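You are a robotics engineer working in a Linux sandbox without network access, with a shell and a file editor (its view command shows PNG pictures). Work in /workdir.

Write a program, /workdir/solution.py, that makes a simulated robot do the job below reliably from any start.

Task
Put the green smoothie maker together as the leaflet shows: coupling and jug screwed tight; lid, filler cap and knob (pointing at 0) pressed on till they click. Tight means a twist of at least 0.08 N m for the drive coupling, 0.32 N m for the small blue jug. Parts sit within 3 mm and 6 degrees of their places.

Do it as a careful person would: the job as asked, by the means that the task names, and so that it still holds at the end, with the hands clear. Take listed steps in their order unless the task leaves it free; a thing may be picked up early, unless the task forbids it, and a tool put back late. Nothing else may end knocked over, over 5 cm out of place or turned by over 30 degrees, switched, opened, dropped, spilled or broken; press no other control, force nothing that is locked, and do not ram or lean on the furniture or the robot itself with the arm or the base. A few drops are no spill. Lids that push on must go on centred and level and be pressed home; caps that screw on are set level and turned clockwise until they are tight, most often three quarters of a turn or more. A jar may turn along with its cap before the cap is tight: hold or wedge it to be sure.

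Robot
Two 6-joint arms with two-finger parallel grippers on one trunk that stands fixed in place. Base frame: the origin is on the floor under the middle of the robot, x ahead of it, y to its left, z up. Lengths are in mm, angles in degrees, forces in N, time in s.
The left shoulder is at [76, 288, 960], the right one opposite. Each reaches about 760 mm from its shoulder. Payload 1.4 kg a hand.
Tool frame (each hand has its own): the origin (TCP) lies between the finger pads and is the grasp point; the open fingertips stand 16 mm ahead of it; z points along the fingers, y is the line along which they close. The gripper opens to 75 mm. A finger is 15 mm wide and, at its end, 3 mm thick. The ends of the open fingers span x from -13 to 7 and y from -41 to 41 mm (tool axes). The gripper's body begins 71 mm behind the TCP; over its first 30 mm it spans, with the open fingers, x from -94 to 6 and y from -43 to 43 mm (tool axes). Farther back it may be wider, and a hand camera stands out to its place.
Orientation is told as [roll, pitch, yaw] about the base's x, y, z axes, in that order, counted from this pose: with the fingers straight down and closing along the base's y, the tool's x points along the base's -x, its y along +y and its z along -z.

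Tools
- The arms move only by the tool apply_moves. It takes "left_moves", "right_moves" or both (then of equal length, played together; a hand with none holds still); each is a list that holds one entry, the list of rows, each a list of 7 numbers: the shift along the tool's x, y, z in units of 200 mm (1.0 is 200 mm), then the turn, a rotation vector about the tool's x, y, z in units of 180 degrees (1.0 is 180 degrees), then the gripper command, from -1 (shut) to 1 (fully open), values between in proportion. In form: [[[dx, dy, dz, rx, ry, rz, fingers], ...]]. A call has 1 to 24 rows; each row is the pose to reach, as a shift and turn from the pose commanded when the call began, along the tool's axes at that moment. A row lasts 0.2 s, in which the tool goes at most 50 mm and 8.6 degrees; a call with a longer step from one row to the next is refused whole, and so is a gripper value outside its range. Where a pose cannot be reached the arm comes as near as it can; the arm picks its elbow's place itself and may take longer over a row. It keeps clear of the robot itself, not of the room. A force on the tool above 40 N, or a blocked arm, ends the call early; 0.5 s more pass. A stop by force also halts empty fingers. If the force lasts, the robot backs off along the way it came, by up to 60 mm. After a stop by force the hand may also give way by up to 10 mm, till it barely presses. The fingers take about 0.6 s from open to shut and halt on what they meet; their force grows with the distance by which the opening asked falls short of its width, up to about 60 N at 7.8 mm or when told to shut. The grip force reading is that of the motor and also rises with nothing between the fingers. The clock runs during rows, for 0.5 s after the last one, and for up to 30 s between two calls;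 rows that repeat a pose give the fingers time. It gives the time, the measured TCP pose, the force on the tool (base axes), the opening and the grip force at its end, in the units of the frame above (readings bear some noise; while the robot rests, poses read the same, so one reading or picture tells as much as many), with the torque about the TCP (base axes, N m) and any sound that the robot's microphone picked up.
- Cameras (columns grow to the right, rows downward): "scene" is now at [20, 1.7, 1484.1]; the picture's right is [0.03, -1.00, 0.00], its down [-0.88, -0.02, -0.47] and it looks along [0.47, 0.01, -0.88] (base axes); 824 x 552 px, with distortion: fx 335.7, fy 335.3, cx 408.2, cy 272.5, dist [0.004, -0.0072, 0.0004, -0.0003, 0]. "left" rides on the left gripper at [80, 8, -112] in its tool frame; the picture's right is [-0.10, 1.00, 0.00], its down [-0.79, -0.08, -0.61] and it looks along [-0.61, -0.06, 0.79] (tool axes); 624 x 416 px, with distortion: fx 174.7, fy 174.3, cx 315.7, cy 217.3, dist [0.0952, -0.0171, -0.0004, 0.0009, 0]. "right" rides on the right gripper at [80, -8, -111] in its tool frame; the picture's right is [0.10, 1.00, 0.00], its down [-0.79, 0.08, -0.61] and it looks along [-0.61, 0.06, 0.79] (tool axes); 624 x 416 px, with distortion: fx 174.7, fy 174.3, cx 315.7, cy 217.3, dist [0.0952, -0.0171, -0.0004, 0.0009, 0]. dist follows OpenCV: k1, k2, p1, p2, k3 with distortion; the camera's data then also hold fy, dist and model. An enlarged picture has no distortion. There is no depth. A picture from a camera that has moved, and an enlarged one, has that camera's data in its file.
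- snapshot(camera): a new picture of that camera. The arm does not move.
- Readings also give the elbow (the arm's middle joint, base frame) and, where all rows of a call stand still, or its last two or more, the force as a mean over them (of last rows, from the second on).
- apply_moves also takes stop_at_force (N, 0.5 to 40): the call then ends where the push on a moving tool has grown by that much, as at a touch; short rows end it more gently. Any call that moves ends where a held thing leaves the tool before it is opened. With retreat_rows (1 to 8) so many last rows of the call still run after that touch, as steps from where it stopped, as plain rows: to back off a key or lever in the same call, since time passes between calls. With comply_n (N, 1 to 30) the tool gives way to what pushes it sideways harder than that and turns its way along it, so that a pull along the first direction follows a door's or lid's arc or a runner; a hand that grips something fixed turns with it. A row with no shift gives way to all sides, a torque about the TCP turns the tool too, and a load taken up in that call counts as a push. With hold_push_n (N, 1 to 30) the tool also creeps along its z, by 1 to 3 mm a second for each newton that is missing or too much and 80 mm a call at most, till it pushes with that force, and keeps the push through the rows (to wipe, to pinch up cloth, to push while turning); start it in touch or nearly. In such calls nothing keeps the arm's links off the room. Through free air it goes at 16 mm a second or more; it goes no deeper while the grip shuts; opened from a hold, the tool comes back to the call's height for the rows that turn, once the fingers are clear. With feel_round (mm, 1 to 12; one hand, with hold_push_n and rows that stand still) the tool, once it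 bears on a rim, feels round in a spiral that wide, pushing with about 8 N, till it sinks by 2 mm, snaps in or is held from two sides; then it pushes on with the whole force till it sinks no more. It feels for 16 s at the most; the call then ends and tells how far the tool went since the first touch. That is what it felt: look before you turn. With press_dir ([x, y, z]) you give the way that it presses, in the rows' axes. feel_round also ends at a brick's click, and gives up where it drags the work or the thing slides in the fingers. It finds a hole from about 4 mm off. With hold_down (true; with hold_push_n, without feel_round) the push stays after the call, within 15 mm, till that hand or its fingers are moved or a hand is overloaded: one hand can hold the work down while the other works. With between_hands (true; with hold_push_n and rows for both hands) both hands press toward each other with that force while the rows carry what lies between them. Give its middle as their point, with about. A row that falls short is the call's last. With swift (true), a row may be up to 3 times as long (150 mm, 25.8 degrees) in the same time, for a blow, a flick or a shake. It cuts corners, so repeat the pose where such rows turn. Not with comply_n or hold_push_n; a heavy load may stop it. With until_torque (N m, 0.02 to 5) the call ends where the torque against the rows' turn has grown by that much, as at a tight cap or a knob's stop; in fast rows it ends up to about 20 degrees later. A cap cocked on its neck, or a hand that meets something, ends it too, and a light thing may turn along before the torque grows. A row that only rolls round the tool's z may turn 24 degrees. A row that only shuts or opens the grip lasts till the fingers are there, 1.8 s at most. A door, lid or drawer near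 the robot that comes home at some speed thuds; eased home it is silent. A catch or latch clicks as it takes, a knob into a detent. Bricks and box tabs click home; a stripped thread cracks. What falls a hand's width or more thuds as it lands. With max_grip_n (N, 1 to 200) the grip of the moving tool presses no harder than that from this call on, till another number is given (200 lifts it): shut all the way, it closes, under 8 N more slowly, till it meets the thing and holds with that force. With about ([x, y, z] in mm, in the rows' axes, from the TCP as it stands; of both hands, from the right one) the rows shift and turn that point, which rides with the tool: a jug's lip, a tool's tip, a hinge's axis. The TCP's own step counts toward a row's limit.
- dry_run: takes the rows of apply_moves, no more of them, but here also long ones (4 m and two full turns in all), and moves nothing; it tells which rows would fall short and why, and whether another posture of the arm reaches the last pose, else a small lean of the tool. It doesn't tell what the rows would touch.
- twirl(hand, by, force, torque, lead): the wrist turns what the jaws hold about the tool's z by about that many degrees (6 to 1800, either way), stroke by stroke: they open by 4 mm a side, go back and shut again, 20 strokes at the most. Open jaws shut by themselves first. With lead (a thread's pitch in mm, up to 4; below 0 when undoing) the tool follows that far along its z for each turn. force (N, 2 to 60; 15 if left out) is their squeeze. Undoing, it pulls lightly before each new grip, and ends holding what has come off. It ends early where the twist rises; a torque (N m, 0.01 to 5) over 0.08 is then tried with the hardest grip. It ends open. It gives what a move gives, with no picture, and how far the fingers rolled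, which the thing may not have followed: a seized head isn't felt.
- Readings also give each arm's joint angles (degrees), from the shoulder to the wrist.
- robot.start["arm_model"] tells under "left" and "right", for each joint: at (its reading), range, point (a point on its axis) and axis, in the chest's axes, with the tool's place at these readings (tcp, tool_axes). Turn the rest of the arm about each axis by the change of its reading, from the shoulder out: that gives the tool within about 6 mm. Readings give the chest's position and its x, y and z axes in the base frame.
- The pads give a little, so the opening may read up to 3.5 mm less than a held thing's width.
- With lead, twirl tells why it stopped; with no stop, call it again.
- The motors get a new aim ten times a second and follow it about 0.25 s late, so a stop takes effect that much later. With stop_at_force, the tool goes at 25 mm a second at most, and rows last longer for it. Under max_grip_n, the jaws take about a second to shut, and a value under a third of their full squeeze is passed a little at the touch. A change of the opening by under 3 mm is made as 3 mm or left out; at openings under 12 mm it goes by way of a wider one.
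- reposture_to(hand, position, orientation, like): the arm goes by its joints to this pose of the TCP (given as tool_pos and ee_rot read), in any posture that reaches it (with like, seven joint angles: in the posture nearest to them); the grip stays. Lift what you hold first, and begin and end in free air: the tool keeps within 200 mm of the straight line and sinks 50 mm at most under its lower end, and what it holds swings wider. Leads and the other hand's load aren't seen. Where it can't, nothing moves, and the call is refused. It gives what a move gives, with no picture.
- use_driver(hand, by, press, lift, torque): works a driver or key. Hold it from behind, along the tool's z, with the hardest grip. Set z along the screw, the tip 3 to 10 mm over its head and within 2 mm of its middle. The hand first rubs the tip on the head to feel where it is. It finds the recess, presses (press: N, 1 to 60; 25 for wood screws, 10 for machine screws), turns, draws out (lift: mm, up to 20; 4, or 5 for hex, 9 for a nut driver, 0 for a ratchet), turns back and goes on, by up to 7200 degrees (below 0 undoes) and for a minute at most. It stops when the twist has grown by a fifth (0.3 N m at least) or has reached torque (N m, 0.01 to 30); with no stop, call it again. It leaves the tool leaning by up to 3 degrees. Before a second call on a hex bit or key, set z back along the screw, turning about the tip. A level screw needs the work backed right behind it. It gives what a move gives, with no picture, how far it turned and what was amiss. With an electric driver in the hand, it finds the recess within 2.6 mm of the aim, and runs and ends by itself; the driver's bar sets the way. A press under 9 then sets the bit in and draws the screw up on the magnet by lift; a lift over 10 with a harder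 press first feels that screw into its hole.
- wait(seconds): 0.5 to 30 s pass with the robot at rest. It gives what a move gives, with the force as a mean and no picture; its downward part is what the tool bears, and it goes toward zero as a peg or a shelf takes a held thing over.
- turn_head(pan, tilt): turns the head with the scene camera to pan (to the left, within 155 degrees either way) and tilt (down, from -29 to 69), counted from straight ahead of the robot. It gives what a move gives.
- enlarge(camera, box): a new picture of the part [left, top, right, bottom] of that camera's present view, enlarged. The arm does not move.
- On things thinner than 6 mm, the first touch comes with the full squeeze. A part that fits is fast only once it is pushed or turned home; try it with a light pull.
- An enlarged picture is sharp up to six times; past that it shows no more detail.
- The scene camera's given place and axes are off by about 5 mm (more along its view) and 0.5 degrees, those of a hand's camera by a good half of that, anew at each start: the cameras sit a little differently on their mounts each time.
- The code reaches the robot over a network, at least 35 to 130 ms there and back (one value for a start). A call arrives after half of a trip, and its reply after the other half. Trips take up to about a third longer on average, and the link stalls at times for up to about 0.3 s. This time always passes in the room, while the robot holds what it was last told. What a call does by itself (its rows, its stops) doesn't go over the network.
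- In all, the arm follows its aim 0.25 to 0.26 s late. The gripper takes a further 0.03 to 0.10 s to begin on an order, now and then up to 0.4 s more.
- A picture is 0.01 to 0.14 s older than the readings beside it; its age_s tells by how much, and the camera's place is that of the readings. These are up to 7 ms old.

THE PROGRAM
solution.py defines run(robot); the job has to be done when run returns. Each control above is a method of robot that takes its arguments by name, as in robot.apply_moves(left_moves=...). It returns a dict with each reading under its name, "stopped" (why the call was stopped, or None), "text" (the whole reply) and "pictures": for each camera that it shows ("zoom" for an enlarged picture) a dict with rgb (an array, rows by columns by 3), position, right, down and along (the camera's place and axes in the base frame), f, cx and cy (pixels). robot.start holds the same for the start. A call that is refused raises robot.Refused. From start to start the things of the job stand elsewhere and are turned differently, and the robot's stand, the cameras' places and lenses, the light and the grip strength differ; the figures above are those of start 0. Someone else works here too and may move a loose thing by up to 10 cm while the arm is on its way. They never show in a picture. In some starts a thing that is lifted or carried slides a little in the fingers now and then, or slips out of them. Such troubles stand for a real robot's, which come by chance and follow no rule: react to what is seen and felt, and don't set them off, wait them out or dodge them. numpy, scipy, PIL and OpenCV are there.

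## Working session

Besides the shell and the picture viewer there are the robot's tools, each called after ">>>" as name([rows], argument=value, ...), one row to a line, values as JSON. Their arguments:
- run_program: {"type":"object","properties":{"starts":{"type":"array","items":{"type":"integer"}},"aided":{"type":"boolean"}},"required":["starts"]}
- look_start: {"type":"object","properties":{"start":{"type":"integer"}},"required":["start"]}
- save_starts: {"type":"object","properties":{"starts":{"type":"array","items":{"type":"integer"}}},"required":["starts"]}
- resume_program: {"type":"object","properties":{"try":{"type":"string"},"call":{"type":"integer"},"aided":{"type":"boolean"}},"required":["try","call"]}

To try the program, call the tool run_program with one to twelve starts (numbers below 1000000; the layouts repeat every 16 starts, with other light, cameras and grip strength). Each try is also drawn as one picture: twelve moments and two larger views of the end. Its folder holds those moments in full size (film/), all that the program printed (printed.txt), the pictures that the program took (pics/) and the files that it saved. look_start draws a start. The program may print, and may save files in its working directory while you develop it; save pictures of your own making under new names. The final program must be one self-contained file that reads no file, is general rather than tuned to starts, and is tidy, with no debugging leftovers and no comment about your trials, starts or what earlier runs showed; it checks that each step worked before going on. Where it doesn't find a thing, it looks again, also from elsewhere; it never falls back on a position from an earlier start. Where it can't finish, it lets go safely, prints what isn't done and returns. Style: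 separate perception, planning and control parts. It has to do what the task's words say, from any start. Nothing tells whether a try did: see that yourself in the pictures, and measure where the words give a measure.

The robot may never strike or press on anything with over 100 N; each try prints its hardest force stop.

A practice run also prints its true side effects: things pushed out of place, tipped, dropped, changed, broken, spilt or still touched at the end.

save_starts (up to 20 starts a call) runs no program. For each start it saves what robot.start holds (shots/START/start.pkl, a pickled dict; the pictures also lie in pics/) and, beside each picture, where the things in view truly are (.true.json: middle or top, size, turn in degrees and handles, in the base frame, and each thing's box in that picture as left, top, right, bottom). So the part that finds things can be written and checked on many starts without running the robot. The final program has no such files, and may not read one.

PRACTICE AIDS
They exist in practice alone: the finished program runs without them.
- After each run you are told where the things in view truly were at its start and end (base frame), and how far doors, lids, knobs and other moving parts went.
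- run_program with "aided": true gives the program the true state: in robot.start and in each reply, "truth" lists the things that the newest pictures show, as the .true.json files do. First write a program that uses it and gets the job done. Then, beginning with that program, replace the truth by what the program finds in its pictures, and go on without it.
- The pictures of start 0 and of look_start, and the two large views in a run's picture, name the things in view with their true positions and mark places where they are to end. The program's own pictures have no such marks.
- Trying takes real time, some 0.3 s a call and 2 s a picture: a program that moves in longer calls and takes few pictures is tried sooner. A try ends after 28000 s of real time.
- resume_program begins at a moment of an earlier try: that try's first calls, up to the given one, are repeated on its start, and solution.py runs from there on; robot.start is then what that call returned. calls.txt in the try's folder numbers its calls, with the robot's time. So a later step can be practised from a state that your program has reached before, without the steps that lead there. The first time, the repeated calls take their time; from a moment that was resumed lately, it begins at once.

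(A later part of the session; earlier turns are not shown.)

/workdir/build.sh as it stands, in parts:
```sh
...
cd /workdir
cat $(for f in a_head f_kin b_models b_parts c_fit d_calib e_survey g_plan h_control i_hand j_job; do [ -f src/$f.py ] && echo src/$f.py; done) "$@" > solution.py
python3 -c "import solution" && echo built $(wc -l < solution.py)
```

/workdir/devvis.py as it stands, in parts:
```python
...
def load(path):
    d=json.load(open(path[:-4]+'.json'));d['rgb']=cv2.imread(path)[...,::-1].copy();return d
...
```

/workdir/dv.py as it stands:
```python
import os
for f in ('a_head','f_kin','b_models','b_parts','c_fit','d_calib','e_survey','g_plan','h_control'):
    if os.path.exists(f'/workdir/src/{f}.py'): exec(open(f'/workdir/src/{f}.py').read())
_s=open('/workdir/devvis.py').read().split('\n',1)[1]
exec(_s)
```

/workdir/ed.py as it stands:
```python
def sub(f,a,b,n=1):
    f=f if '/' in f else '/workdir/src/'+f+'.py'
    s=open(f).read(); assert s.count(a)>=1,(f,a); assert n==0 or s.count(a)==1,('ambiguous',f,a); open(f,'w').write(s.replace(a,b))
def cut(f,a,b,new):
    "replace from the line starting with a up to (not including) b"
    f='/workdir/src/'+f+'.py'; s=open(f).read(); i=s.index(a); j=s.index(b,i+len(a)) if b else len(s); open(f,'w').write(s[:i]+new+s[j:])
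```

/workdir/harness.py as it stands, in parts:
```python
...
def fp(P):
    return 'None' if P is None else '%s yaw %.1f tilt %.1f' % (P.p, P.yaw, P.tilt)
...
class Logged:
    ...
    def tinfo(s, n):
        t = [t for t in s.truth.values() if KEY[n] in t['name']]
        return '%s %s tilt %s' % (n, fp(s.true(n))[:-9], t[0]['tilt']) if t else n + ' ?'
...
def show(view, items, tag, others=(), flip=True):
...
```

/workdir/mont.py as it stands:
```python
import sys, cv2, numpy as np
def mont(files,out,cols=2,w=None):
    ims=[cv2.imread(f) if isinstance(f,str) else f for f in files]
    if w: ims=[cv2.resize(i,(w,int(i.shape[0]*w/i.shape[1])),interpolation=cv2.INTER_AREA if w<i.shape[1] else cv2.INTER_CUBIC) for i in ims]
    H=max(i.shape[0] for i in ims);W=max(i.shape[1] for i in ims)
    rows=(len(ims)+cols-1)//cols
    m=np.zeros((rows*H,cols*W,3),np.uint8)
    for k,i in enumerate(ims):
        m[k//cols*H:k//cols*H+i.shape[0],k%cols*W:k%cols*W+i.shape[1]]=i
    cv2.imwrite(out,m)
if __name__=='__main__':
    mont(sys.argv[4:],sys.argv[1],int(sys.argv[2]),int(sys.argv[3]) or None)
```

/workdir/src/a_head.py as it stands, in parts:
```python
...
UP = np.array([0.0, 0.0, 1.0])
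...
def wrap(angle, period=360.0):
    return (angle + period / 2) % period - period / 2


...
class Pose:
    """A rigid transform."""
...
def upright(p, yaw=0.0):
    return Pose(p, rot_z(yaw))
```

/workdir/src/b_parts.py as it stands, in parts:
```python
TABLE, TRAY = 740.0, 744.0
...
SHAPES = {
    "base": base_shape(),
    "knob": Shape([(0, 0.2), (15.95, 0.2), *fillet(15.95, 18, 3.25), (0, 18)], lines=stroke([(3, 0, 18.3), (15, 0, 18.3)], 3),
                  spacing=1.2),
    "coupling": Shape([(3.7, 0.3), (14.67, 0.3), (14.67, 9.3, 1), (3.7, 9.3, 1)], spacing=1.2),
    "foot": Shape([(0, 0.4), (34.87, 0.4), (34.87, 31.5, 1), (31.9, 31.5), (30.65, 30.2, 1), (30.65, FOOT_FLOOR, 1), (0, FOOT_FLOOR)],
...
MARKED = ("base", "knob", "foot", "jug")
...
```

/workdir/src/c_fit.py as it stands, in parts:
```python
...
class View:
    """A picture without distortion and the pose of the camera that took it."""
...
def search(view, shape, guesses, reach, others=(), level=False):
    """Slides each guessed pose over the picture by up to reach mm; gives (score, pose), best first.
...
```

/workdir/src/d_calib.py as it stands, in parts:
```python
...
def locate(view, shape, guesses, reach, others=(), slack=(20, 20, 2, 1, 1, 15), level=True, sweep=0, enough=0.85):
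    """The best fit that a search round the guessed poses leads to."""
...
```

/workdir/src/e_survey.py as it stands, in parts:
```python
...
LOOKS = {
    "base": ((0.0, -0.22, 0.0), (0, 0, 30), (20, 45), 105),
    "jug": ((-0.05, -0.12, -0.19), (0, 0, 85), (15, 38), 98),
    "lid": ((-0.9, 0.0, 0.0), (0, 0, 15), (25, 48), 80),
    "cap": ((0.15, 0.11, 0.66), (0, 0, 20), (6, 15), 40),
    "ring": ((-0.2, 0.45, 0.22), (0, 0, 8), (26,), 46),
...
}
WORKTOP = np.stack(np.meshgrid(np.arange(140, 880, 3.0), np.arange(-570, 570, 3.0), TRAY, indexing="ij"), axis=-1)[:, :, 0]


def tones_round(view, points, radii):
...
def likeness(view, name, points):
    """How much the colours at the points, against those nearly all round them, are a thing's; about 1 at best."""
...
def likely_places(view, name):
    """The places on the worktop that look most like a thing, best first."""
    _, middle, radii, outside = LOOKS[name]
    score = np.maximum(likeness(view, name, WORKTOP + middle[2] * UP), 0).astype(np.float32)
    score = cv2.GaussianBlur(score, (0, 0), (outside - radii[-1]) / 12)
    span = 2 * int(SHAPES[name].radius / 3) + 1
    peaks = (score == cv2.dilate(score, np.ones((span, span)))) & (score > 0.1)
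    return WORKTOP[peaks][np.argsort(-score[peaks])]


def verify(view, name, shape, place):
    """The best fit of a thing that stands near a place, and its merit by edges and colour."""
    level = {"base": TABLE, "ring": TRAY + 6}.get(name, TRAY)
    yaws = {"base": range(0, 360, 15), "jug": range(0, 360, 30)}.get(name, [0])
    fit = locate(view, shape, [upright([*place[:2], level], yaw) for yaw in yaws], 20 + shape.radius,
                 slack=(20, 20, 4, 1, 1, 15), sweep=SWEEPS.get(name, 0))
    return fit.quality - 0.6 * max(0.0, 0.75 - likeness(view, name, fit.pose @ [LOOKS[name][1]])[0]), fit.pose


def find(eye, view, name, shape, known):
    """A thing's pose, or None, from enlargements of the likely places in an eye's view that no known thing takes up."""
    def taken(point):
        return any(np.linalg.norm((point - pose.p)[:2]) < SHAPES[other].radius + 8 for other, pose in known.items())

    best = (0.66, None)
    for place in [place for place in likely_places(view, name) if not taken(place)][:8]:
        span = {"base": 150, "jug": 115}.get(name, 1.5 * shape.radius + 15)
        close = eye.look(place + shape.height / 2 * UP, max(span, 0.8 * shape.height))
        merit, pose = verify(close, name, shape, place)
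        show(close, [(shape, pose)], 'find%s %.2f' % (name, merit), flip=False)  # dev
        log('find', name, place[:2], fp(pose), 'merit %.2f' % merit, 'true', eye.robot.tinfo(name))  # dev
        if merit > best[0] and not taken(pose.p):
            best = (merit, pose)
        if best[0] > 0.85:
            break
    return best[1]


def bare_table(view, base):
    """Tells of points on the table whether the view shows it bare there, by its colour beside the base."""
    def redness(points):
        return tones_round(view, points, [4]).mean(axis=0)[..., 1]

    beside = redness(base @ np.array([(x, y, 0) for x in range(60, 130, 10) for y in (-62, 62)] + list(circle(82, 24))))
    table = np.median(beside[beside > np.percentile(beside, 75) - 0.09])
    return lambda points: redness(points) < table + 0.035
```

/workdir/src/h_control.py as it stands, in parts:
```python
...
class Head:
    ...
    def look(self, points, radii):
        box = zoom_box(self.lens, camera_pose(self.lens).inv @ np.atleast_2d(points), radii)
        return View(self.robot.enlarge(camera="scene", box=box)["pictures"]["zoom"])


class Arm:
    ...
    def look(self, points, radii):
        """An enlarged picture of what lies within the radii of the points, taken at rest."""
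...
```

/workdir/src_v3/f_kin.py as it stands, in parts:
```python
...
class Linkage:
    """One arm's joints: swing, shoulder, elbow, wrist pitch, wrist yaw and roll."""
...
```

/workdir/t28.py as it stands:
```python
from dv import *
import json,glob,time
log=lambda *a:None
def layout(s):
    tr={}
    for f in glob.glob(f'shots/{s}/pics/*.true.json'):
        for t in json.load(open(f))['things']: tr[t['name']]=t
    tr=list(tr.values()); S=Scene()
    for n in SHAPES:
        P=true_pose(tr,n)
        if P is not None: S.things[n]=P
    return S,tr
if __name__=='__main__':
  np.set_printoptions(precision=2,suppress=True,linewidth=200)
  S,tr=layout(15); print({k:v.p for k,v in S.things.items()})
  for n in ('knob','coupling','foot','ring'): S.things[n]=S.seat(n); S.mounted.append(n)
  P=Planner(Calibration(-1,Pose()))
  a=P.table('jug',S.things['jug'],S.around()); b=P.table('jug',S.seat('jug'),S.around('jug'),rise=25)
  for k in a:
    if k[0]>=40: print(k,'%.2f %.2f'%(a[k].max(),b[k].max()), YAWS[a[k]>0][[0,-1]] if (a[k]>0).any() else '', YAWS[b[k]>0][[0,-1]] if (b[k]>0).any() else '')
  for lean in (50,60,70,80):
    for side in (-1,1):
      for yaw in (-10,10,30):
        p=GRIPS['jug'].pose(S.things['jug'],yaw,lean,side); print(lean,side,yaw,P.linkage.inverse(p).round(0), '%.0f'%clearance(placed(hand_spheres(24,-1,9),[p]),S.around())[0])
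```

>>> run_program(starts=[96,97,98,99,100,101,102,103,104,105,106,107], aided=true)

```text
start 96: the program ran to its end; ended at 14 s after 29 calls; force stops 0; side effects: none; picture: runs/021_start96/film.png
truly, at the start (base frame, mm): green motor base middle [425.0, -21.0, 792.0], turned -56.0 degrees; jug foot middle [306.0, 281.0, 760.0], turned 83.0 degrees; sealing ring middle [352.0, 182.0, 754.0], turned -45.0 degrees; speed knob middle [183.0, 162.0, 753.0], turned -115.0 degrees; drive coupling middle [285.0, 115.0, 750.0], turned -45.0 degrees; small blue jug middle [730.0, -208.0, 819.0], turned 144.0 degrees; small black lid middle [569.0, -201.0, 759.0], turned -36.0 degrees; yellow filler cap middle [685.0, -318.0, 758.0], turned -36.0 degrees; baking tray middle [282.0, 197.0, 746.0], turned -45.0 degrees; leaflet middle [632.0, 345.0, 873.0], turned -34.0 degrees
truly, at the end (base frame, mm): green motor base middle [425.0, -21.0, 792.0], turned -56.0 degrees; jug foot middle [306.0, 281.0, 760.0], turned 83.0 degrees; sealing ring middle [352.0, 182.0, 754.0], turned -45.0 degrees; speed knob middle [183.0, 162.0, 753.0], turned -115.0 degrees; drive coupling middle [285.0, 115.0, 750.0], turned -45.0 degrees; small blue jug middle [730.0, -208.0, 819.0], turned 144.0 degrees; small black lid middle [569.0, -201.0, 759.0], turned -36.0 degrees; yellow filler cap middle [685.0, -318.0, 758.0], turned -36.0 degrees; baking tray middle [282.0, 197.0, 746.0], turned -45.0 degrees; leaflet middle [632.0, 345.0, 873.0], turned -34.0 degrees
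base(1) None jug(2) None lid(1) 4 cap(2) None ring(1) 5 foot(8) 5/-0 coup(1) 3 knob(8) 732/117 57s

start 97: the program ran to its end; ended at 12 s after 20 calls; force stops 0; side effects: none; picture: runs/021_start97/film.png
truly, at the start (base frame, mm): green motor base middle [609.0, -7.0, 792.0], turned -86.0 degrees; jug foot middle [592.0, 282.0, 760.0], turned 75.0 degrees; sealing ring middle [575.0, 179.0, 754.0], turned -87.0 degrees; speed knob middle [454.0, 260.0, 753.0], turned -32.0 degrees; drive coupling middle [480.0, 173.0, 750.0], turned -87.0 degrees; small blue jug middle [614.0, -336.0, 819.0], turned 96.0 degrees; small black lid middle [510.0, -213.0, 759.0], turned -84.0 degrees; yellow filler cap middle [503.0, -378.0, 758.0], turned -84.0 degrees; baking tray middle [563.0, -285.0, 746.0], turned -84.0 degrees; baking tray middle [531.0, 236.0, 746.0], turned -87.0 degrees
truly, at the end (base frame, mm): green motor base middle [609.0, -7.0, 792.0], turned -86.0 degrees; jug foot middle [592.0, 282.0, 760.0], turned 75.0 degrees; sealing ring middle [575.0, 179.0, 754.0], turned -87.0 degrees; speed knob middle [454.0, 260.0, 753.0], turned -32.0 degrees; drive coupling middle [480.0, 173.0, 750.0], turned -87.0 degrees; small blue jug middle [614.0, -336.0, 819.0], turned 96.0 degrees; small black lid middle [510.0, -213.0, 759.0], turned -84.0 degrees; yellow filler cap middle [503.0, -378.0, 758.0], turned -84.0 degrees; baking tray middle [563.0, -285.0, 746.0], turned -84.0 degrees; baking tray middle [531.0, 236.0, 746.0], turned -87.0 degrees
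base(1) 11/0 jug(1) None lid(1) 11 cap(1) 14 ring(1) 11 foot(8) 10/-1 coup(1) 13 knob(1) 12/0 46s

start 98: the program ran to its end; ended at 12 s after 22 calls; force stops 0; side effects: none; picture: runs/021_start98/film.png
truly, at the start (base frame, mm): green motor base middle [458.0, 6.0, 792.0], turned 139.0 degrees; jug foot middle [295.0, 265.0, 760.0], turned 131.0 degrees; sealing ring middle [351.0, 162.0, 754.0], turned -42.0 degrees; speed knob middle [210.0, 117.0, 753.0], turned -124.0 degrees; drive coupling middle [287.0, 92.0, 750.0], turned -42.0 degrees; small blue jug middle [703.0, -198.0, 819.0], turned 136.0 degrees; small black lid middle [544.0, -168.0, 759.0], turned -44.0 degrees; yellow filler cap middle [643.0, -300.0, 758.0], turned -44.0 degrees; baking tray middle [280.0, 173.0, 746.0], turned -42.0 degrees; leaflet middle [554.0, 344.0, 873.0], turned -60.0 degrees
truly, at the end (base frame, mm): green motor base middle [458.0, 6.0, 792.0], turned 139.0 degrees; jug foot middle [295.0, 265.0, 760.0], turned 131.0 degrees; sealing ring middle [351.0, 162.0, 754.0], turned -42.0 degrees; speed knob middle [210.0, 117.0, 753.0], turned -124.0 degrees; drive coupling middle [287.0, 92.0, 750.0], turned -42.0 degrees; small blue jug middle [703.0, -198.0, 819.0], turned 136.0 degrees; small black lid middle [544.0, -168.0, 759.0], turned -44.0 degrees; yellow filler cap middle [643.0, -300.0, 758.0], turned -44.0 degrees; baking tray middle [280.0, 173.0, 746.0], turned -42.0 degrees; leaflet middle [554.0, 344.0, 873.0], turned -60.0 degrees
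base(1) 6/0 jug(2) 6/-10 lid(1) 5 cap(1) 5 ring(1) 5 foot(8) 5/-0 coup(1) 4 knob(2) 4/-0 43s

start 99: the program ran to its end; ended at 14 s after 29 calls; force stops 0; side effects: none; picture: runs/021_start99/film.png
truly, at the start (base frame, mm): green motor base middle [411.0, -28.0, 792.0], turned 132.0 degrees; jug foot middle [279.0, 299.0, 760.0], turned 128.0 degrees; sealing ring middle [355.0, 177.0, 754.0], turned -43.0 degrees; speed knob middle [220.0, 129.0, 753.0], turned -93.0 degrees; drive coupling middle [290.0, 108.0, 750.0], turned -43.0 degrees; small blue jug middle [730.0, -171.0, 819.0], turned 140.0 degrees; small black lid middle [569.0, -155.0, 759.0], turned -40.0 degrees; yellow filler cap middle [679.0, -278.0, 758.0], turned -40.0 degrees; baking tray middle [284.0, 190.0, 746.0], turned -43.0 degrees; leaflet middle [562.0, 325.0, 873.0], turned -47.0 degrees
truly, at the end (base frame, mm): green motor base middle [411.0, -28.0, 792.0], turned 132.0 degrees; jug foot middle [279.0, 299.0, 760.0], turned 128.0 degrees; sealing ring middle [355.0, 177.0, 754.0], turned -43.0 degrees; speed knob middle [220.0, 129.0, 753.0], turned -93.0 degrees; drive coupling middle [290.0, 108.0, 750.0], turned -43.0 degrees; small blue jug middle [730.0, -171.0, 819.0], turned 140.0 degrees; small black lid middle [569.0, -155.0, 759.0], turned -40.0 degrees; yellow filler cap middle [679.0, -278.0, 758.0], turned -40.0 degrees; baking tray middle [284.0, 190.0, 746.0], turned -43.0 degrees; leaflet middle [562.0, 325.0, 873.0], turned -47.0 degrees
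base(2) None jug(2) 4/1 lid(1) 4 cap(1) 5 ring(1) 5 foot(8) 5/0 coup(8) 5 knob(1) 5/0 60s

start 100: the program ran to its end; ended at 13 s after 14 calls; force stops 0; side effects: none; picture: runs/021_start100/film.png
truly, at the start (base frame, mm): green motor base middle [499.0, -116.0, 792.0], turned -96.0 degrees; jug foot middle [518.0, 157.0, 760.0], turned 171.0 degrees; sealing ring middle [546.0, 71.0, 754.0], turned -88.0 degrees; speed knob middle [444.0, 247.0, 753.0], turned -107.0 degrees; drive coupling middle [451.0, 67.0, 750.0], turned -88.0 degrees; small blue jug middle [601.0, -466.0, 819.0], turned 95.0 degrees; small black lid middle [499.0, -340.0, 759.0], turned -85.0 degrees; yellow filler cap middle [489.0, -505.0, 758.0], turned -85.0 degrees; baking tray middle [504.0, 129.0, 746.0], turned -88.0 degrees; baking tray middle [551.0, -414.0, 746.0], turned -85.0 degrees
truly, at the end (base frame, mm): green motor base middle [499.0, -116.0, 792.0], turned -96.0 degrees; jug foot middle [518.0, 157.0, 760.0], turned 171.0 degrees; sealing ring middle [546.0, 71.0, 754.0], turned -88.0 degrees; speed knob middle [444.0, 247.0, 753.0], turned -107.0 degrees; drive coupling middle [451.0, 67.0, 750.0], turned -88.0 degrees; small blue jug middle [601.0, -466.0, 819.0], turned 95.0 degrees; small black lid middle [499.0, -340.0, 759.0], turned -85.0 degrees; yellow filler cap middle [489.0, -505.0, 758.0], turned -85.0 degrees; baking tray middle [551.0, -414.0, 746.0], turned -85.0 degrees
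base(1) None jug(2) None lid(1) 6 cap(1) 5 ring(1) 8 foot(1) 9/0 coup(1) 6 knob(1) 7/1 24s

start 101: the program ran to its end; ended at 11 s after 17 calls; force stops 0; side effects: none; picture: runs/021_start101/film.png
truly, at the start (base frame, mm): green motor base middle [481.0, -99.0, 792.0], turned -88.0 degrees; jug foot middle [617.0, 226.0, 760.0], turned 60.0 degrees; sealing ring middle [578.0, 80.0, 754.0], turned -90.0 degrees; speed knob middle [512.0, 155.0, 753.0], turned 109.0 degrees; drive coupling middle [483.0, 80.0, 750.0], turned -90.0 degrees; small blue jug middle [564.0, -461.0, 819.0], turned 92.0 degrees; small black lid middle [470.0, -330.0, 759.0], turned -88.0 degrees; yellow filler cap middle [450.0, -494.0, 758.0], turned -88.0 degrees; baking tray middle [517.0, -406.0, 746.0], turned -88.0 degrees
truly, at the end (base frame, mm): green motor base middle [481.0, -99.0, 792.0], turned -88.0 degrees; jug foot middle [617.0, 226.0, 760.0], turned 60.0 degrees; sealing ring middle [578.0, 80.0, 754.0], turned -90.0 degrees; speed knob middle [512.0, 155.0, 753.0], turned 109.0 degrees; drive coupling middle [483.0, 80.0, 750.0], turned -90.0 degrees; small blue jug middle [564.0, -461.0, 819.0], turned 92.0 degrees; small black lid middle [470.0, -330.0, 759.0], turned -88.0 degrees; yellow filler cap middle [450.0, -494.0, 758.0], turned -88.0 degrees; baking tray middle [517.0, -406.0, 746.0], turned -88.0 degrees
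base(2) 9/-0 jug(2) None lid(1) 7 cap(1) 7 ring(1) 12 foot(3) 13/-1 coup(1) 11 knob(1) 14/-2 42s

start 102: the program ran to its end; ended at 15 s after 27 calls; force stops 0; side effects: none; picture: runs/021_start102/film.png
truly, at the start (base frame, mm): green motor base middle [512.0, -16.0, 792.0], turned -74.0 degrees; jug foot middle [569.0, 348.0, 760.0], turned 132.0 degrees; sealing ring middle [528.0, 180.0, 754.0], turned -90.0 degrees; speed knob middle [423.0, 336.0, 753.0], turned 1.0 degrees; drive coupling middle [433.0, 180.0, 750.0], turned -90.0 degrees; small blue jug middle [498.0, -355.0, 819.0], turned 90.0 degrees; small black lid middle [408.0, -221.0, 759.0], turned -90.0 degrees; yellow filler cap middle [383.0, -384.0, 758.0], turned -90.0 degrees; baking tray middle [488.0, 240.0, 746.0], turned -90.0 degrees; baking tray middle [453.0, -299.0, 746.0], turned -90.0 degrees
truly, at the end (base frame, mm): green motor base middle [512.0, -16.0, 792.0], turned -74.0 degrees; jug foot middle [569.0, 348.0, 760.0], turned 132.0 degrees; sealing ring middle [528.0, 180.0, 754.0], turned -90.0 degrees; speed knob middle [423.0, 336.0, 753.0], turned 1.0 degrees; drive coupling middle [433.0, 180.0, 750.0], turned -90.0 degrees; small blue jug middle [498.0, -355.0, 819.0], turned 90.0 degrees; small black lid middle [408.0, -221.0, 759.0], turned -90.0 degrees; yellow filler cap middle [383.0, -384.0, 758.0], turned -90.0 degrees; baking tray middle [453.0, -299.0, 746.0], turned -90.0 degrees; baking tray middle [488.0, 240.0, 746.0], turned -90.0 degrees
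base(1) 8/-0 jug(1) None lid(8) 8 cap(1) 8 ring(1) 7 foot(8) 7/0 coup(1) 6 knob(1) 5/0 50s

start 103: the program ran to its end; ended at 11 s after 14 calls; force stops 0; side effects: none; picture: runs/021_start103/film.png
truly, at the start (base frame, mm): green motor base middle [528.0, -18.0, 792.0], turned -97.0 degrees; jug foot middle [542.0, 311.0, 760.0], turned 28.0 degrees; sealing ring middle [574.0, 174.0, 754.0], turned -88.0 degrees; speed knob middle [438.0, 225.0, 753.0], turned 137.0 degrees; drive coupling middle [479.0, 171.0, 750.0], turned -88.0 degrees; small blue jug middle [570.0, -326.0, 819.0], turned 91.0 degrees; small black lid middle [477.0, -194.0, 759.0], turned -89.0 degrees; yellow filler cap middle [455.0, -357.0, 758.0], turned -89.0 degrees; baking tray middle [533.0, 232.0, 746.0], turned -88.0 degrees; baking tray middle [524.0, -271.0, 746.0], turned -89.0 degrees
truly, at the end (base frame, mm): green motor base middle [528.0, -18.0, 792.0], turned -97.0 degrees; jug foot middle [542.0, 311.0, 760.0], turned 28.0 degrees; sealing ring middle [574.0, 174.0, 754.0], turned -88.0 degrees; speed knob middle [438.0, 225.0, 753.0], turned 137.0 degrees; drive coupling middle [479.0, 171.0, 750.0], turned -88.0 degrees; small blue jug middle [570.0, -326.0, 819.0], turned 91.0 degrees; small black lid middle [477.0, -194.0, 759.0], turned -89.0 degrees; yellow filler cap middle [455.0, -357.0, 758.0], turned -89.0 degrees; baking tray middle [524.0, -271.0, 746.0], turned -89.0 degrees; baking tray middle [533.0, 232.0, 746.0], turned -88.0 degrees
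base(2) None jug(1) None lid(1) 1 cap(1) 1 ring(1) 1 foot(1) 1/-0 coup(1) 3 knob(1) 3/-0 33s

start 104: the program ran to its end; ended at 13 s after 27 calls; force stops 0; side effects: none; picture: runs/021_start104/film.png
truly, at the start (base frame, mm): green motor base middle [542.0, 43.0, 792.0], turned -83.0 degrees; jug foot middle [578.0, 350.0, 760.0], turned -70.0 degrees; sealing ring middle [578.0, 230.0, 754.0], turned -90.0 degrees; speed knob middle [489.0, 318.0, 753.0], turned 73.0 degrees; drive coupling middle [483.0, 230.0, 750.0], turned -90.0 degrees; small blue jug middle [612.0, -314.0, 819.0], turned 82.0 degrees; small black lid middle [542.0, -168.0, 759.0], turned -98.0 degrees; yellow filler cap middle [494.0, -326.0, 758.0], turned -98.0 degrees; baking tray middle [575.0, -252.0, 746.0], turned -98.0 degrees; baking tray middle [538.0, 290.0, 746.0], turned -90.0 degrees
truly, at the end (base frame, mm): green motor base middle [542.0, 43.0, 792.0], turned -83.0 degrees; jug foot middle [578.0, 350.0, 760.0], turned -70.0 degrees; sealing ring middle [578.0, 230.0, 754.0], turned -90.0 degrees; speed knob middle [489.0, 318.0, 753.0], turned 73.0 degrees; drive coupling middle [483.0, 230.0, 750.0], turned -90.0 degrees; small blue jug middle [612.0, -314.0, 819.0], turned 82.0 degrees; small black lid middle [542.0, -168.0, 759.0], turned -98.0 degrees; yellow filler cap middle [494.0, -326.0, 758.0], turned -98.0 degrees; baking tray middle [538.0, 290.0, 746.0], turned -90.0 degrees
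base(2) 11/180 jug(2) None lid(1) 15 cap(1) 14 ring(1) 11 foot(6) None coup(8) 12 knob(1) 11/0 43s

start 105: the program ran to its end; ended at 11 s after 28 calls; force stops 0; side effects: none; picture: runs/021_start105/film.png
truly, at the start (base frame, mm): green motor base middle [582.0, -69.0, 792.0], turned 95.0 degrees; jug foot middle [598.0, 254.0, 760.0], turned -40.0 degrees; sealing ring middle [552.0, 120.0, 754.0], turned -96.0 degrees; speed knob middle [455.0, 320.0, 753.0], turned -125.0 degrees; drive coupling middle [457.0, 130.0, 750.0], turned -96.0 degrees; small blue jug middle [617.0, -389.0, 819.0], turned 104.0 degrees; small black lid middle [497.0, -280.0, 759.0], turned -76.0 degrees; yellow filler cap middle [512.0, -444.0, 758.0], turned -76.0 degrees; baking tray middle [559.0, -345.0, 746.0], turned -76.0 degrees; baking tray middle [518.0, 184.0, 746.0], turned -96.0 degrees
truly, at the end (base frame, mm): green motor base middle [582.0, -69.0, 792.0], turned 95.0 degrees; jug foot middle [598.0, 254.0, 760.0], turned -40.0 degrees; sealing ring middle [552.0, 120.0, 754.0], turned -96.0 degrees; speed knob middle [455.0, 320.0, 753.0], turned -125.0 degrees; drive coupling middle [457.0, 130.0, 750.0], turned -96.0 degrees; small blue jug middle [617.0, -389.0, 819.0], turned 104.0 degrees; small black lid middle [497.0, -280.0, 759.0], turned -76.0 degrees; yellow filler cap middle [512.0, -444.0, 758.0], turned -76.0 degrees; baking tray middle [559.0, -345.0, 746.0], turned -76.0 degrees
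base(1) 8/0 jug(2) None lid(1) 7 cap(1) 10 ring(1) 6 foot(8) 6/0 coup(8) 6 knob(1) 5/1 42s

start 106: the program ran to its end; ended at 10 s after 16 calls; force stops 0; side effects: none; picture: runs/021_start106/film.png
truly, at the start (base frame, mm): green motor base middle [505.0, -4.0, 792.0], turned -85.0 degrees; jug foot middle [559.0, 310.0, 760.0], turned -172.0 degrees; sealing ring middle [528.0, 180.0, 754.0], turned -90.0 degrees; speed knob middle [421.0, 314.0, 753.0], turned -131.0 degrees; drive coupling middle [433.0, 180.0, 750.0], turned -90.0 degrees; small blue jug middle [568.0, -336.0, 819.0], turned 93.0 degrees; small black lid middle [472.0, -205.0, 759.0], turned -87.0 degrees; yellow filler cap middle [454.0, -369.0, 758.0], turned -87.0 degrees; baking tray middle [488.0, 240.0, 746.0], turned -90.0 degrees; baking tray middle [520.0, -281.0, 746.0], turned -87.0 degrees
truly, at the end (base frame, mm): green motor base middle [505.0, -4.0, 792.0], turned -85.0 degrees; jug foot middle [559.0, 310.0, 760.0], turned -172.0 degrees; sealing ring middle [528.0, 180.0, 754.0], turned -90.0 degrees; speed knob middle [421.0, 314.0, 753.0], turned -131.0 degrees; drive coupling middle [433.0, 180.0, 750.0], turned -90.0 degrees; small blue jug middle [568.0, -336.0, 819.0], turned 93.0 degrees; small black lid middle [472.0, -205.0, 759.0], turned -87.0 degrees; yellow filler cap middle [454.0, -369.0, 758.0], turned -87.0 degrees; baking tray middle [520.0, -281.0, 746.0], turned -87.0 degrees; baking tray middle [488.0, 240.0, 746.0], turned -90.0 degrees
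base(1) 7/-1 jug(1) None lid(1) 7 cap(1) 6 ring(1) 9 foot(2) 11/-0 coup(2) 8 knob(2) 10/-1 26s

start 107: the program ran to its end; ended at 12 s after 22 calls; force stops 0; side effects: none; picture: runs/021_start107/film.png
truly, at the start (base frame, mm): green motor base middle [492.0, -121.0, 792.0], turned -82.0 degrees; jug foot middle [568.0, 185.0, 760.0], turned 5.0 degrees; sealing ring middle [560.0, 82.0, 754.0], turned -88.0 degrees; speed knob middle [431.0, 264.0, 753.0], turned 93.0 degrees; drive coupling middle [465.0, 79.0, 750.0], turned -88.0 degrees; small blue jug middle [552.0, -441.0, 819.0], turned 83.0 degrees; small black lid middle [478.0, -297.0, 759.0], turned -97.0 degrees; yellow filler cap middle [434.0, -456.0, 758.0], turned -97.0 degrees; baking tray middle [514.0, -380.0, 746.0], turned -97.0 degrees; baking tray middle [518.0, 141.0, 746.0], turned -88.0 degrees
truly, at the end (base frame, mm): green motor base middle [492.0, -121.0, 792.0], turned -82.0 degrees; jug foot middle [568.0, 185.0, 760.0], turned 5.0 degrees; sealing ring middle [560.0, 82.0, 754.0], turned -88.0 degrees; speed knob middle [431.0, 264.0, 753.0], turned 93.0 degrees; drive coupling middle [465.0, 79.0, 750.0], turned -88.0 degrees; small blue jug middle [552.0, -441.0, 819.0], turned 83.0 degrees; small black lid middle [478.0, -297.0, 759.0], turned -97.0 degrees; yellow filler cap middle [434.0, -456.0, 758.0], turned -97.0 degrees; baking tray middle [514.0, -380.0, 746.0], turned -97.0 degrees
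base(1) 8/0 jug(2) None lid(1) 9 cap(1) 11 ring(1) 8 foot(8) 8/1 coup(1) 7 knob(2) 7/-0 42s
```

```bash
cd /workdir && for s in 96 97 99 100 103 104 105; do echo $s; grep -E "^find (base|jug)" runs/021_start$s/log.txt | cut -c1-140; done; grep -E "^find (cap|knob)" runs/021_start96/log.txt | cut -c1-100; grep -E "^find (foot)" runs/021_start104/log.txt | cut -c1-130;  python3 mont.py /tmp/m.png 4 410 runs/021_start{96,99,100,103,104}/dbg/*find{base,jug}*.jpg runs/021_start96/dbg/*findcap*.jpg
```

```text
96
find base [374. -66.] [456.9  -0.8 730.2] yaw 13.1 tilt 1.0 merit 0.35 true base [454.4  -1.1 740. ] yaw -146.0 tilt 0
find jug [ 776. -213.] [ 712.8 -192.6  739. ] yaw 29.6 tilt 0.2 merit 0.50 true jug [ 712.6 -195.4  744. ] yaw -36.0 tilt 0
find jug [ 686. -186.] [ 712.5 -192.5  739.2] yaw 29.8 tilt 0.3 merit 0.48 true jug [ 712.6 -195.4  744. ] yaw -36.0 tilt 0
97
find base [638.  -3.] [634.1  -2.2 731.8] yaw -175.6 tilt 1.0 merit 0.97 true base [644.4  -4.5 740. ] yaw -176.0 tilt 0
find jug [ 647. -348.] [ 603.3 -313.2  733.9] yaw -82.7 tilt 0.7 merit 0.48 true jug [ 611.8 -314.6  744. ] yaw -84.0 tilt 0
99
find base [389. -63.] [383.  -49.  735.2] yaw 42.2 tilt 0.5 merit 0.65 true base [384.6 -51.8 740. ] yaw 42.0 tilt 0
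find base [584. 567.] [639.2 609.3 739.6] yaw 24.9 tilt 0.4 merit -0.20 true base [384.6 -51.8 740. ] yaw 42.0 tilt 0
find jug [ 779. -174.] [ 714.3 -153.6  737.4] yaw -38.8 tilt 0.4 merit 0.70 true jug [ 713.5 -157.2  744. ] yaw -40.0 tilt 0
find jug [ 674. -141.] [ 714.4 -153.7  737.2] yaw -38.8 tilt 0.4 merit 0.76 true jug [ 713.5 -157.2  744. ] yaw -40.0 tilt 0
100
find base [ 458. -102.] [ 542.5 -119.5  733.4] yaw -5.9 tilt 0.2 merit 0.54 true base [ 534.3 -119.7  740. ] yaw 174.0 tilt 0
find jug [ 656. -489.] [ 607.3 -447.2  737.5] yaw -84.1 tilt 0.5 merit 0.43 true jug [ 599.1 -444.6  744. ] yaw -85.0 tilt 0
find jug [ 569. -408.] [ 607.4 -447.2  737.5] yaw -84.1 tilt 0.5 merit 0.42 true jug [ 599.1 -444.6  744. ] yaw -85.0 tilt 0
103
find base [569. -18.] [564.7 -22.2 734. ] yaw -6.9 tilt 0.1 merit 0.62 true base [563.2 -22.3 740. ] yaw 173.0 tilt 0
find base [476.  -6.] [565.  -22.1 733.7] yaw -6.8 tilt 0.1 merit 0.65 true base [563.2 -22.3 740. ] yaw 173.0 tilt 0
find jug [ 614. -342.] [ 572.3 -306.3  737.9] yaw -88.1 tilt 0.2 merit 0.58 true jug [ 569.6 -304.5  744. ] yaw -89.0 tilt 0
104
find base [485.  30.] [566.1  45.3 739.3] yaw 6.5 tilt 0.4 merit 0.74 true base [577.2  47.3 740. ] yaw -173.0 tilt 0
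find base [569.  48.] [566.1  45.4 739.3] yaw 6.6 tilt 0.4 merit 0.74 true base [577.2  47.3 740. ] yaw -173.0 tilt 0
find jug [ 647. -333.] [ 602.4 -296.4  744.4] yaw -97.0 tilt 0.5 merit 0.51 true jug [ 615.  -292.7  744. ] yaw -98.0 tilt 0
find jug [ 566. -288.] [ 602.4 -296.4  744.3] yaw -97.0 tilt 0.5 merit 0.52 true jug [ 615.  -292.7  744. ] yaw -98.0 tilt 0
105
find base [533. -75.] [552.2 -77.4 742. ] yaw 5.2 tilt 0.6 merit 0.88 true base [546.6 -72.1 740. ] yaw 5.0 tilt 0
find jug [ 680. -420.] [ 617.5 -375.2  747.9] yaw -75.5 tilt 0.4 merit 0.50 true jug [ 611.8 -368.1  744. ] yaw -76.0 tilt 0
find jug [ 596. -345.] [ 617.6 -375.2  747.8] yaw -75.5 tilt 0.4 merit 0.49 true jug [ 611.8 -368.1  744. ] yaw -76.0 tilt 0
find cap [ 677. -309.] [ 679.9 -311.1  742.9] yaw -4.8 tilt 0.1 merit 0.66 true cap [ 685. -318.  74
find cap [854. 276.] [811.9 263.4 744.2] yaw 0.0 tilt 0.0 merit -0.27 true cap [ 685. -318.  744.] y
find knob [191. 168.] [207.1 136.3 744. ] yaw -0.2 tilt 0.1 merit -0.26 true knob [183. 162. 744.] y
find knob [665. 405.] [636.2 379.  744. ] yaw 0.8 tilt 0.0 merit -0.42 true knob [183. 162. 744.] ya
find knob [755. 483.] [728.4 480.8 744. ] yaw -0.1 tilt 0.0 merit -0.11 true knob [183. 162. 744.] y
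find knob [548. 450.] [564.3 464.9 744.1] yaw 2.9 tilt 0.0 merit -3.70 true knob [183. 162. 744.] ya
find knob [863. 414.] [870.4 412.9 744.4] yaw -177.6 tilt 0.1 merit 0.67 true knob [183. 162. 744.] 
find knob [830. 261.] [831.4 247.6 743.8] yaw 96.8 tilt 0.1 merit 0.00 true knob [183. 162. 744.] ya
find knob [560. 477.] [564.2 464.9 744.1] yaw 4.2 tilt 0.0 merit -3.56 true knob [183. 162. 744.] ya
find knob [740. 330.] [748.2 335.8 743.8] yaw -131.7 tilt 0.0 merit -0.20 true knob [183. 162. 744.]
find foot [ 143. -471.] [  99.9 -453.9  744. ] yaw 16.6 tilt 0.1 merit -1.39 true foot [578. 350. 744.] yaw -70.0 tilt 0
find foot [557. 342.] [567.  349.1 744.8] yaw -70.4 tilt 0.7 merit 0.64 true foot [578. 350. 744.] yaw -70.0 tilt 0
find foot [152. 459.] [104.2 449.5 743.8] yaw -12.9 tilt 0.1 merit -1.14 true foot [578. 350. 744.] yaw -70.0 tilt 0
find foot [857. 141.] [857.5 150.9 744.2] yaw -5.7 tilt 0.3 merit 0.02 true foot [578. 350. 744.] yaw -70.0 tilt 0
find foot [323. 567.] [368.3 541.8 743.8] yaw 47.3 tilt 0.0 merit -1.77 true foot [578. 350. 744.] yaw -70.0 tilt 0
find foot [821. 348.] [904.2 345.  743.9] yaw -31.1 tilt 0.1 merit -0.33 true foot [578. 350. 744.] yaw -70.0 tilt 0
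```

View /tmp/m.png

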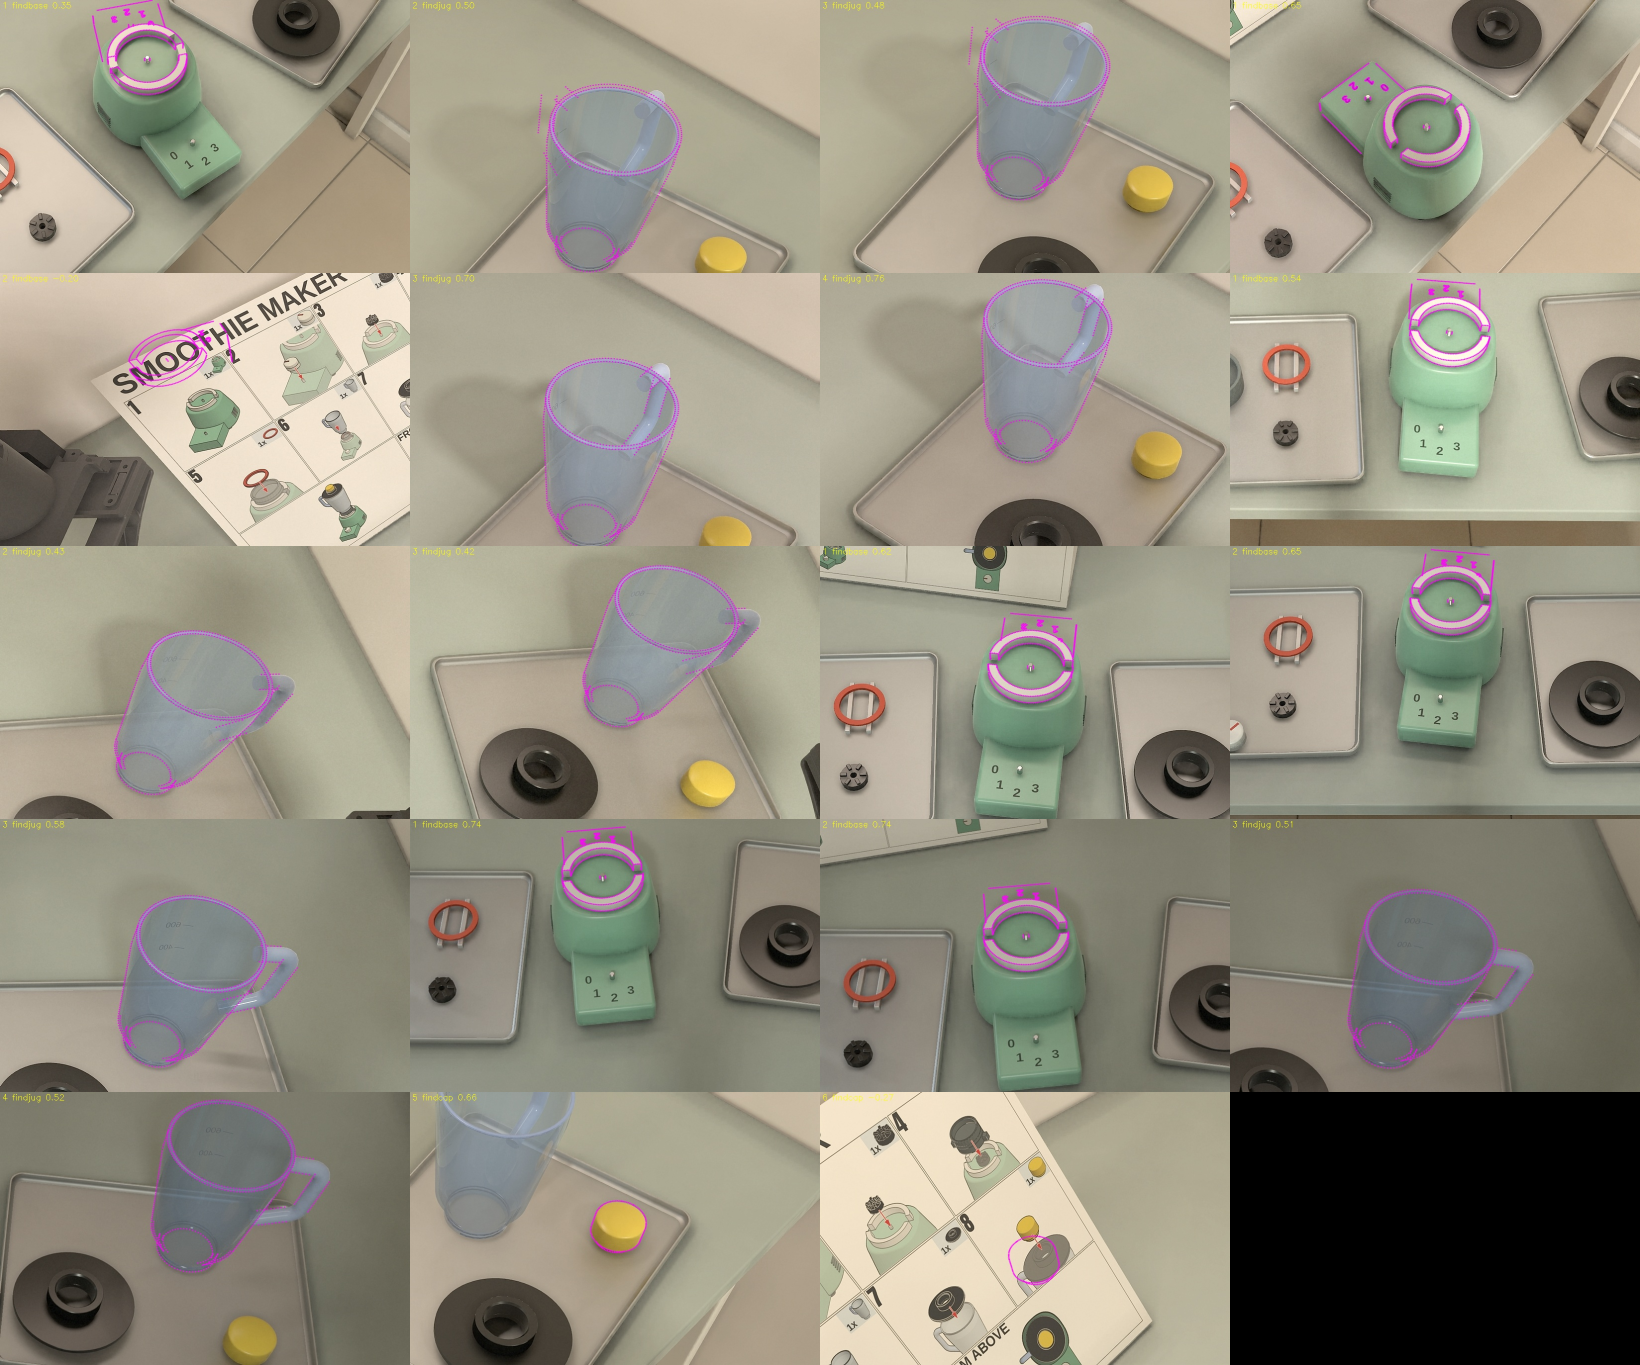

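```bash
cd /workdir && python3 - <<'EOF'
from ed import *
cut('e_survey','def verify','def find','''def verify(view, name, shape, place):
    """The best fit of a thing that stands near a place, and its merit by edges and colour."""
    guess = upright([*place[:2], {"base": TABLE, "ring": TRAY + 6}.get(name, TRAY)])
    fit = locate(view, shape, [guess], 20 + 1.2 * shape.radius, slack=(20, 20, 4, 1, 1, 15), sweep=180 * (name in MARKED))
    colour = likeness(view, name, fit.pose @ [LOOKS[name][1]])[0]
    verify.parts = (fit.quality, colour)  # dev
    return fit.quality - 0.6 * max(0.0, 0.5 - colour), fit.pose


''')
EOF
cat > t35.py <<'EOF'
from t28 import *
import sys,re
from multiprocessing import Pool
def view_of(f):
    d=pickle.load(open(f,'rb')); v=View(dict(f=d['f'],cx=d['c'][0],cy=d['c'][1],rgb=cv2.imdecode(d['png'],1)),Pose(*d['cam'])); return v,d
def one(a):
    f,line,s=a; v,d=view_of(f); n=line.split()[1]; place=np.array([float(x) for x in re.search(r'\[(.*?)\]',line).group(1).split()]+[744])
    T=layout(s%16)[0].things.get(n); t=time.time(); m,P=verify(v,n,SHAPES[n],place)
    ok=T is not None and np.linalg.norm((T.p-P.p)[:2])<20
    return n,ok,verify.parts,(wrap(P.yaw-T.yaw,180 if n=='foot' else 360) if ok and n in MARKED else 0),time.time()-t,f
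if __name__=='__main__':
    jobs=[]
    for d in sorted(glob.glob(f'runs/{sys.argv[1]}_start*')):
        L=[l for l in open(d+'/log.txt') if l.startswith('find')]; F=sorted(glob.glob(d+'/dbg/*find*.pkl'))
        jobs+=[(f,l,int(d.split('start')[1])) for f,l in zip(F,L) if len(sys.argv)<3 or l.split()[1] in sys.argv[2:]]
    R=Pool(2).map(one,jobs)
    for n in LOOKS:
        r=[x for x in R if x[0]==n]
        if not r: continue
        print(n,'t %.1f'%np.mean([x[4] for x in r]),'TRUE',' '.join('%.2f/%.2f'%x[2]+('(%.0f)'%x[3] if abs(x[3])>4 else '') for x in r if x[1]))
        print('   false',' '.join('%.2f/%.2f'%x[2] for x in sorted([x for x in r if not x[1]],key=lambda x:-x[2][0]+0.6*max(0,.5-x[2][1]))[:8]))
EOF
OMP_NUM_THREADS=1 python3 t35.py 021
```

```text
base t 0.8 TRUE 0.99/0.38 0.98/0.77 0.99/0.76 0.99/0.63 0.97/0.65 0.99/0.66 0.78/0.74 0.98/0.75 0.99/0.57 0.97/0.77 0.98/0.42 0.96/0.36 0.97/0.82 0.97/0.39 0.97/0.21
   false 0.32/0.08
jug t 0.3 TRUE 0.78/0.16 0.80/0.13 0.80/0.17 0.82/0.17 0.84/0.08 0.88/0.26 0.86/0.17 0.87/0.14 0.83/0.19 0.83/0.17 0.84/0.24 0.77/0.14 0.78/0.13 0.52/0.90 0.48/0.90(-23) 0.84/0.14 0.82/0.63 0.83/0.62 0.83/0.53 0.84/0.60
   false 
lid t 0.1 TRUE 0.93/0.88 0.93/0.91 0.90/0.61 0.90/0.69 0.93/0.82 0.92/0.88 0.93/0.92 0.91/0.83 0.89/0.89 0.90/0.91 0.90/0.81 0.93/0.94
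   false 0.22/0.34 0.24/-0.32 0.22/-0.42 0.17/-0.81 0.09/-0.69 0.18/-1.12 0.16/-1.09
cap t 0.1 TRUE 0.93/0.98 0.97/0.96 0.99/0.86 0.99/0.91 1.00/0.92 0.99/0.77 1.00/0.93 0.96/0.92 0.66/0.97 0.83/0.90 0.96/0.97 0.99/0.85
   false 0.39/-0.34
ring t 0.1 TRUE 0.93/1.00 0.95/0.97 0.94/0.99 0.94/0.98 0.95/0.98 0.93/1.00 0.93/0.97 0.95/0.96 0.95/0.97 0.95/0.98 0.92/1.02 0.91/1.00
   false 
foot t 0.3 TRUE 0.94/0.89 0.91/0.69 0.93/0.31 0.95/0.80 0.93/0.26 0.93/0.51 0.93/0.62 0.91/0.51 0.79/0.78 0.92/0.32 0.83/0.72 0.83/0.55
   false 0.33/0.49 0.34/0.40 0.25/0.48 0.19/0.52 0.21/0.44 0.32/0.25 0.21/0.42 0.20/0.42
coupling t 0.1 TRUE 0.89/0.97 0.88/0.95 0.89/0.94 0.91/0.81 0.83/0.98 0.85/0.92 0.87/0.96 0.93/0.80 0.93/0.95 0.90/0.91 0.92/0.97 0.85/1.00
   false 0.58/0.93 0.50/0.92 0.45/0.35 0.29/0.89 0.42/0.18 0.37/0.23 0.20/0.65 0.44/-0.19
knob t 0.1 TRUE 0.94/1.05 0.93/1.05 0.96/1.05 0.94/1.05 0.94/1.03 0.92/1.02 0.94/1.06 0.86/1.06 0.90/1.05 0.94/1.04 0.95/1.00
   false 0.67/0.94 0.66/0.93 0.47/0.19 0.63/-0.30 0.38/-0.07 0.26/-0.03 0.20/-0.02 0.41/-0.64
```

```bash
cd /workdir && python3 - <<'EOF'
from ed import *
cut('e_survey','def verify','def bare_table','''def verify(view, name, shape, place):
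    """The best fit of a thing that stands near a place; it counts for nothing where the colours are wrong."""
    guess = upright([*place[:2], {"base": TABLE, "ring": TRAY + 6}.get(name, TRAY)])
    fit = locate(view, shape, [guess], 20 + 1.2 * shape.radius, slack=(20, 20, 4, 1, 1, 15), sweep=180 * (name in MARKED))
    return fit.quality * (likeness(view, name, fit.pose @ [LOOKS[name][1]])[0] > 0), fit.pose


def find(eye, view, name, shape, known):
    """A thing's pose, or None, from enlargements of the likely places in an eye's view that no known thing takes up."""
    def taken(point):
        return any(np.linalg.norm((point - pose.p)[:2]) < SHAPES[other].radius + 8 for other, pose in known.items())

    needed = np.interp(shape.radius, [16, 22, 50], [0.72, 0.6, 0.45])
    best = (needed, None)
    for place in [place for place in likely_places(view, name) if not taken(place)][:8]:
        close = eye.look(place + shape.height / 2 * UP, {"base": 160, "jug": 140}.get(name, 1.5 * shape.radius + 20))
        quality, pose = verify(close, name, shape, place)
        show(close, [(shape, pose)], 'find%s %.2f' % (name, quality), flip=False)  # dev
        log('find', name, place[:2], fp(pose), 'q %.2f' % quality, 'true', eye.robot.tinfo(name))  # dev
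        if quality > best[0] and not taken(pose.p):
            best = (quality, pose)
        if best[0] > needed + 0.1:
            break
    return best[1]


''')
sub('e_survey','''    score = cv2.GaussianBlur(score, (0, 0), (outside - radii[-1]) / 12)
''','''    score = cv2.GaussianBlur(score, (0, 0), (outside - radii[-1]) / 12) * WITHIN_REACH
''')
sub('e_survey','''indexing="ij"), axis=-1)[:, :, 0]
''','''indexing="ij"), axis=-1)[:, :, 0]
WITHIN_REACH = np.any([np.linalg.norm((WORKTOP - Linkage(side).root)[..., :2], axis=-1) < 790 for side in (-1, 1)], axis=0)
''')
EOF
python3 mont.py /tmp/m.png 3 550 runs/021_start{97,98,101,102,105,106,107}/free.jpg
```

```text
(no output)
```

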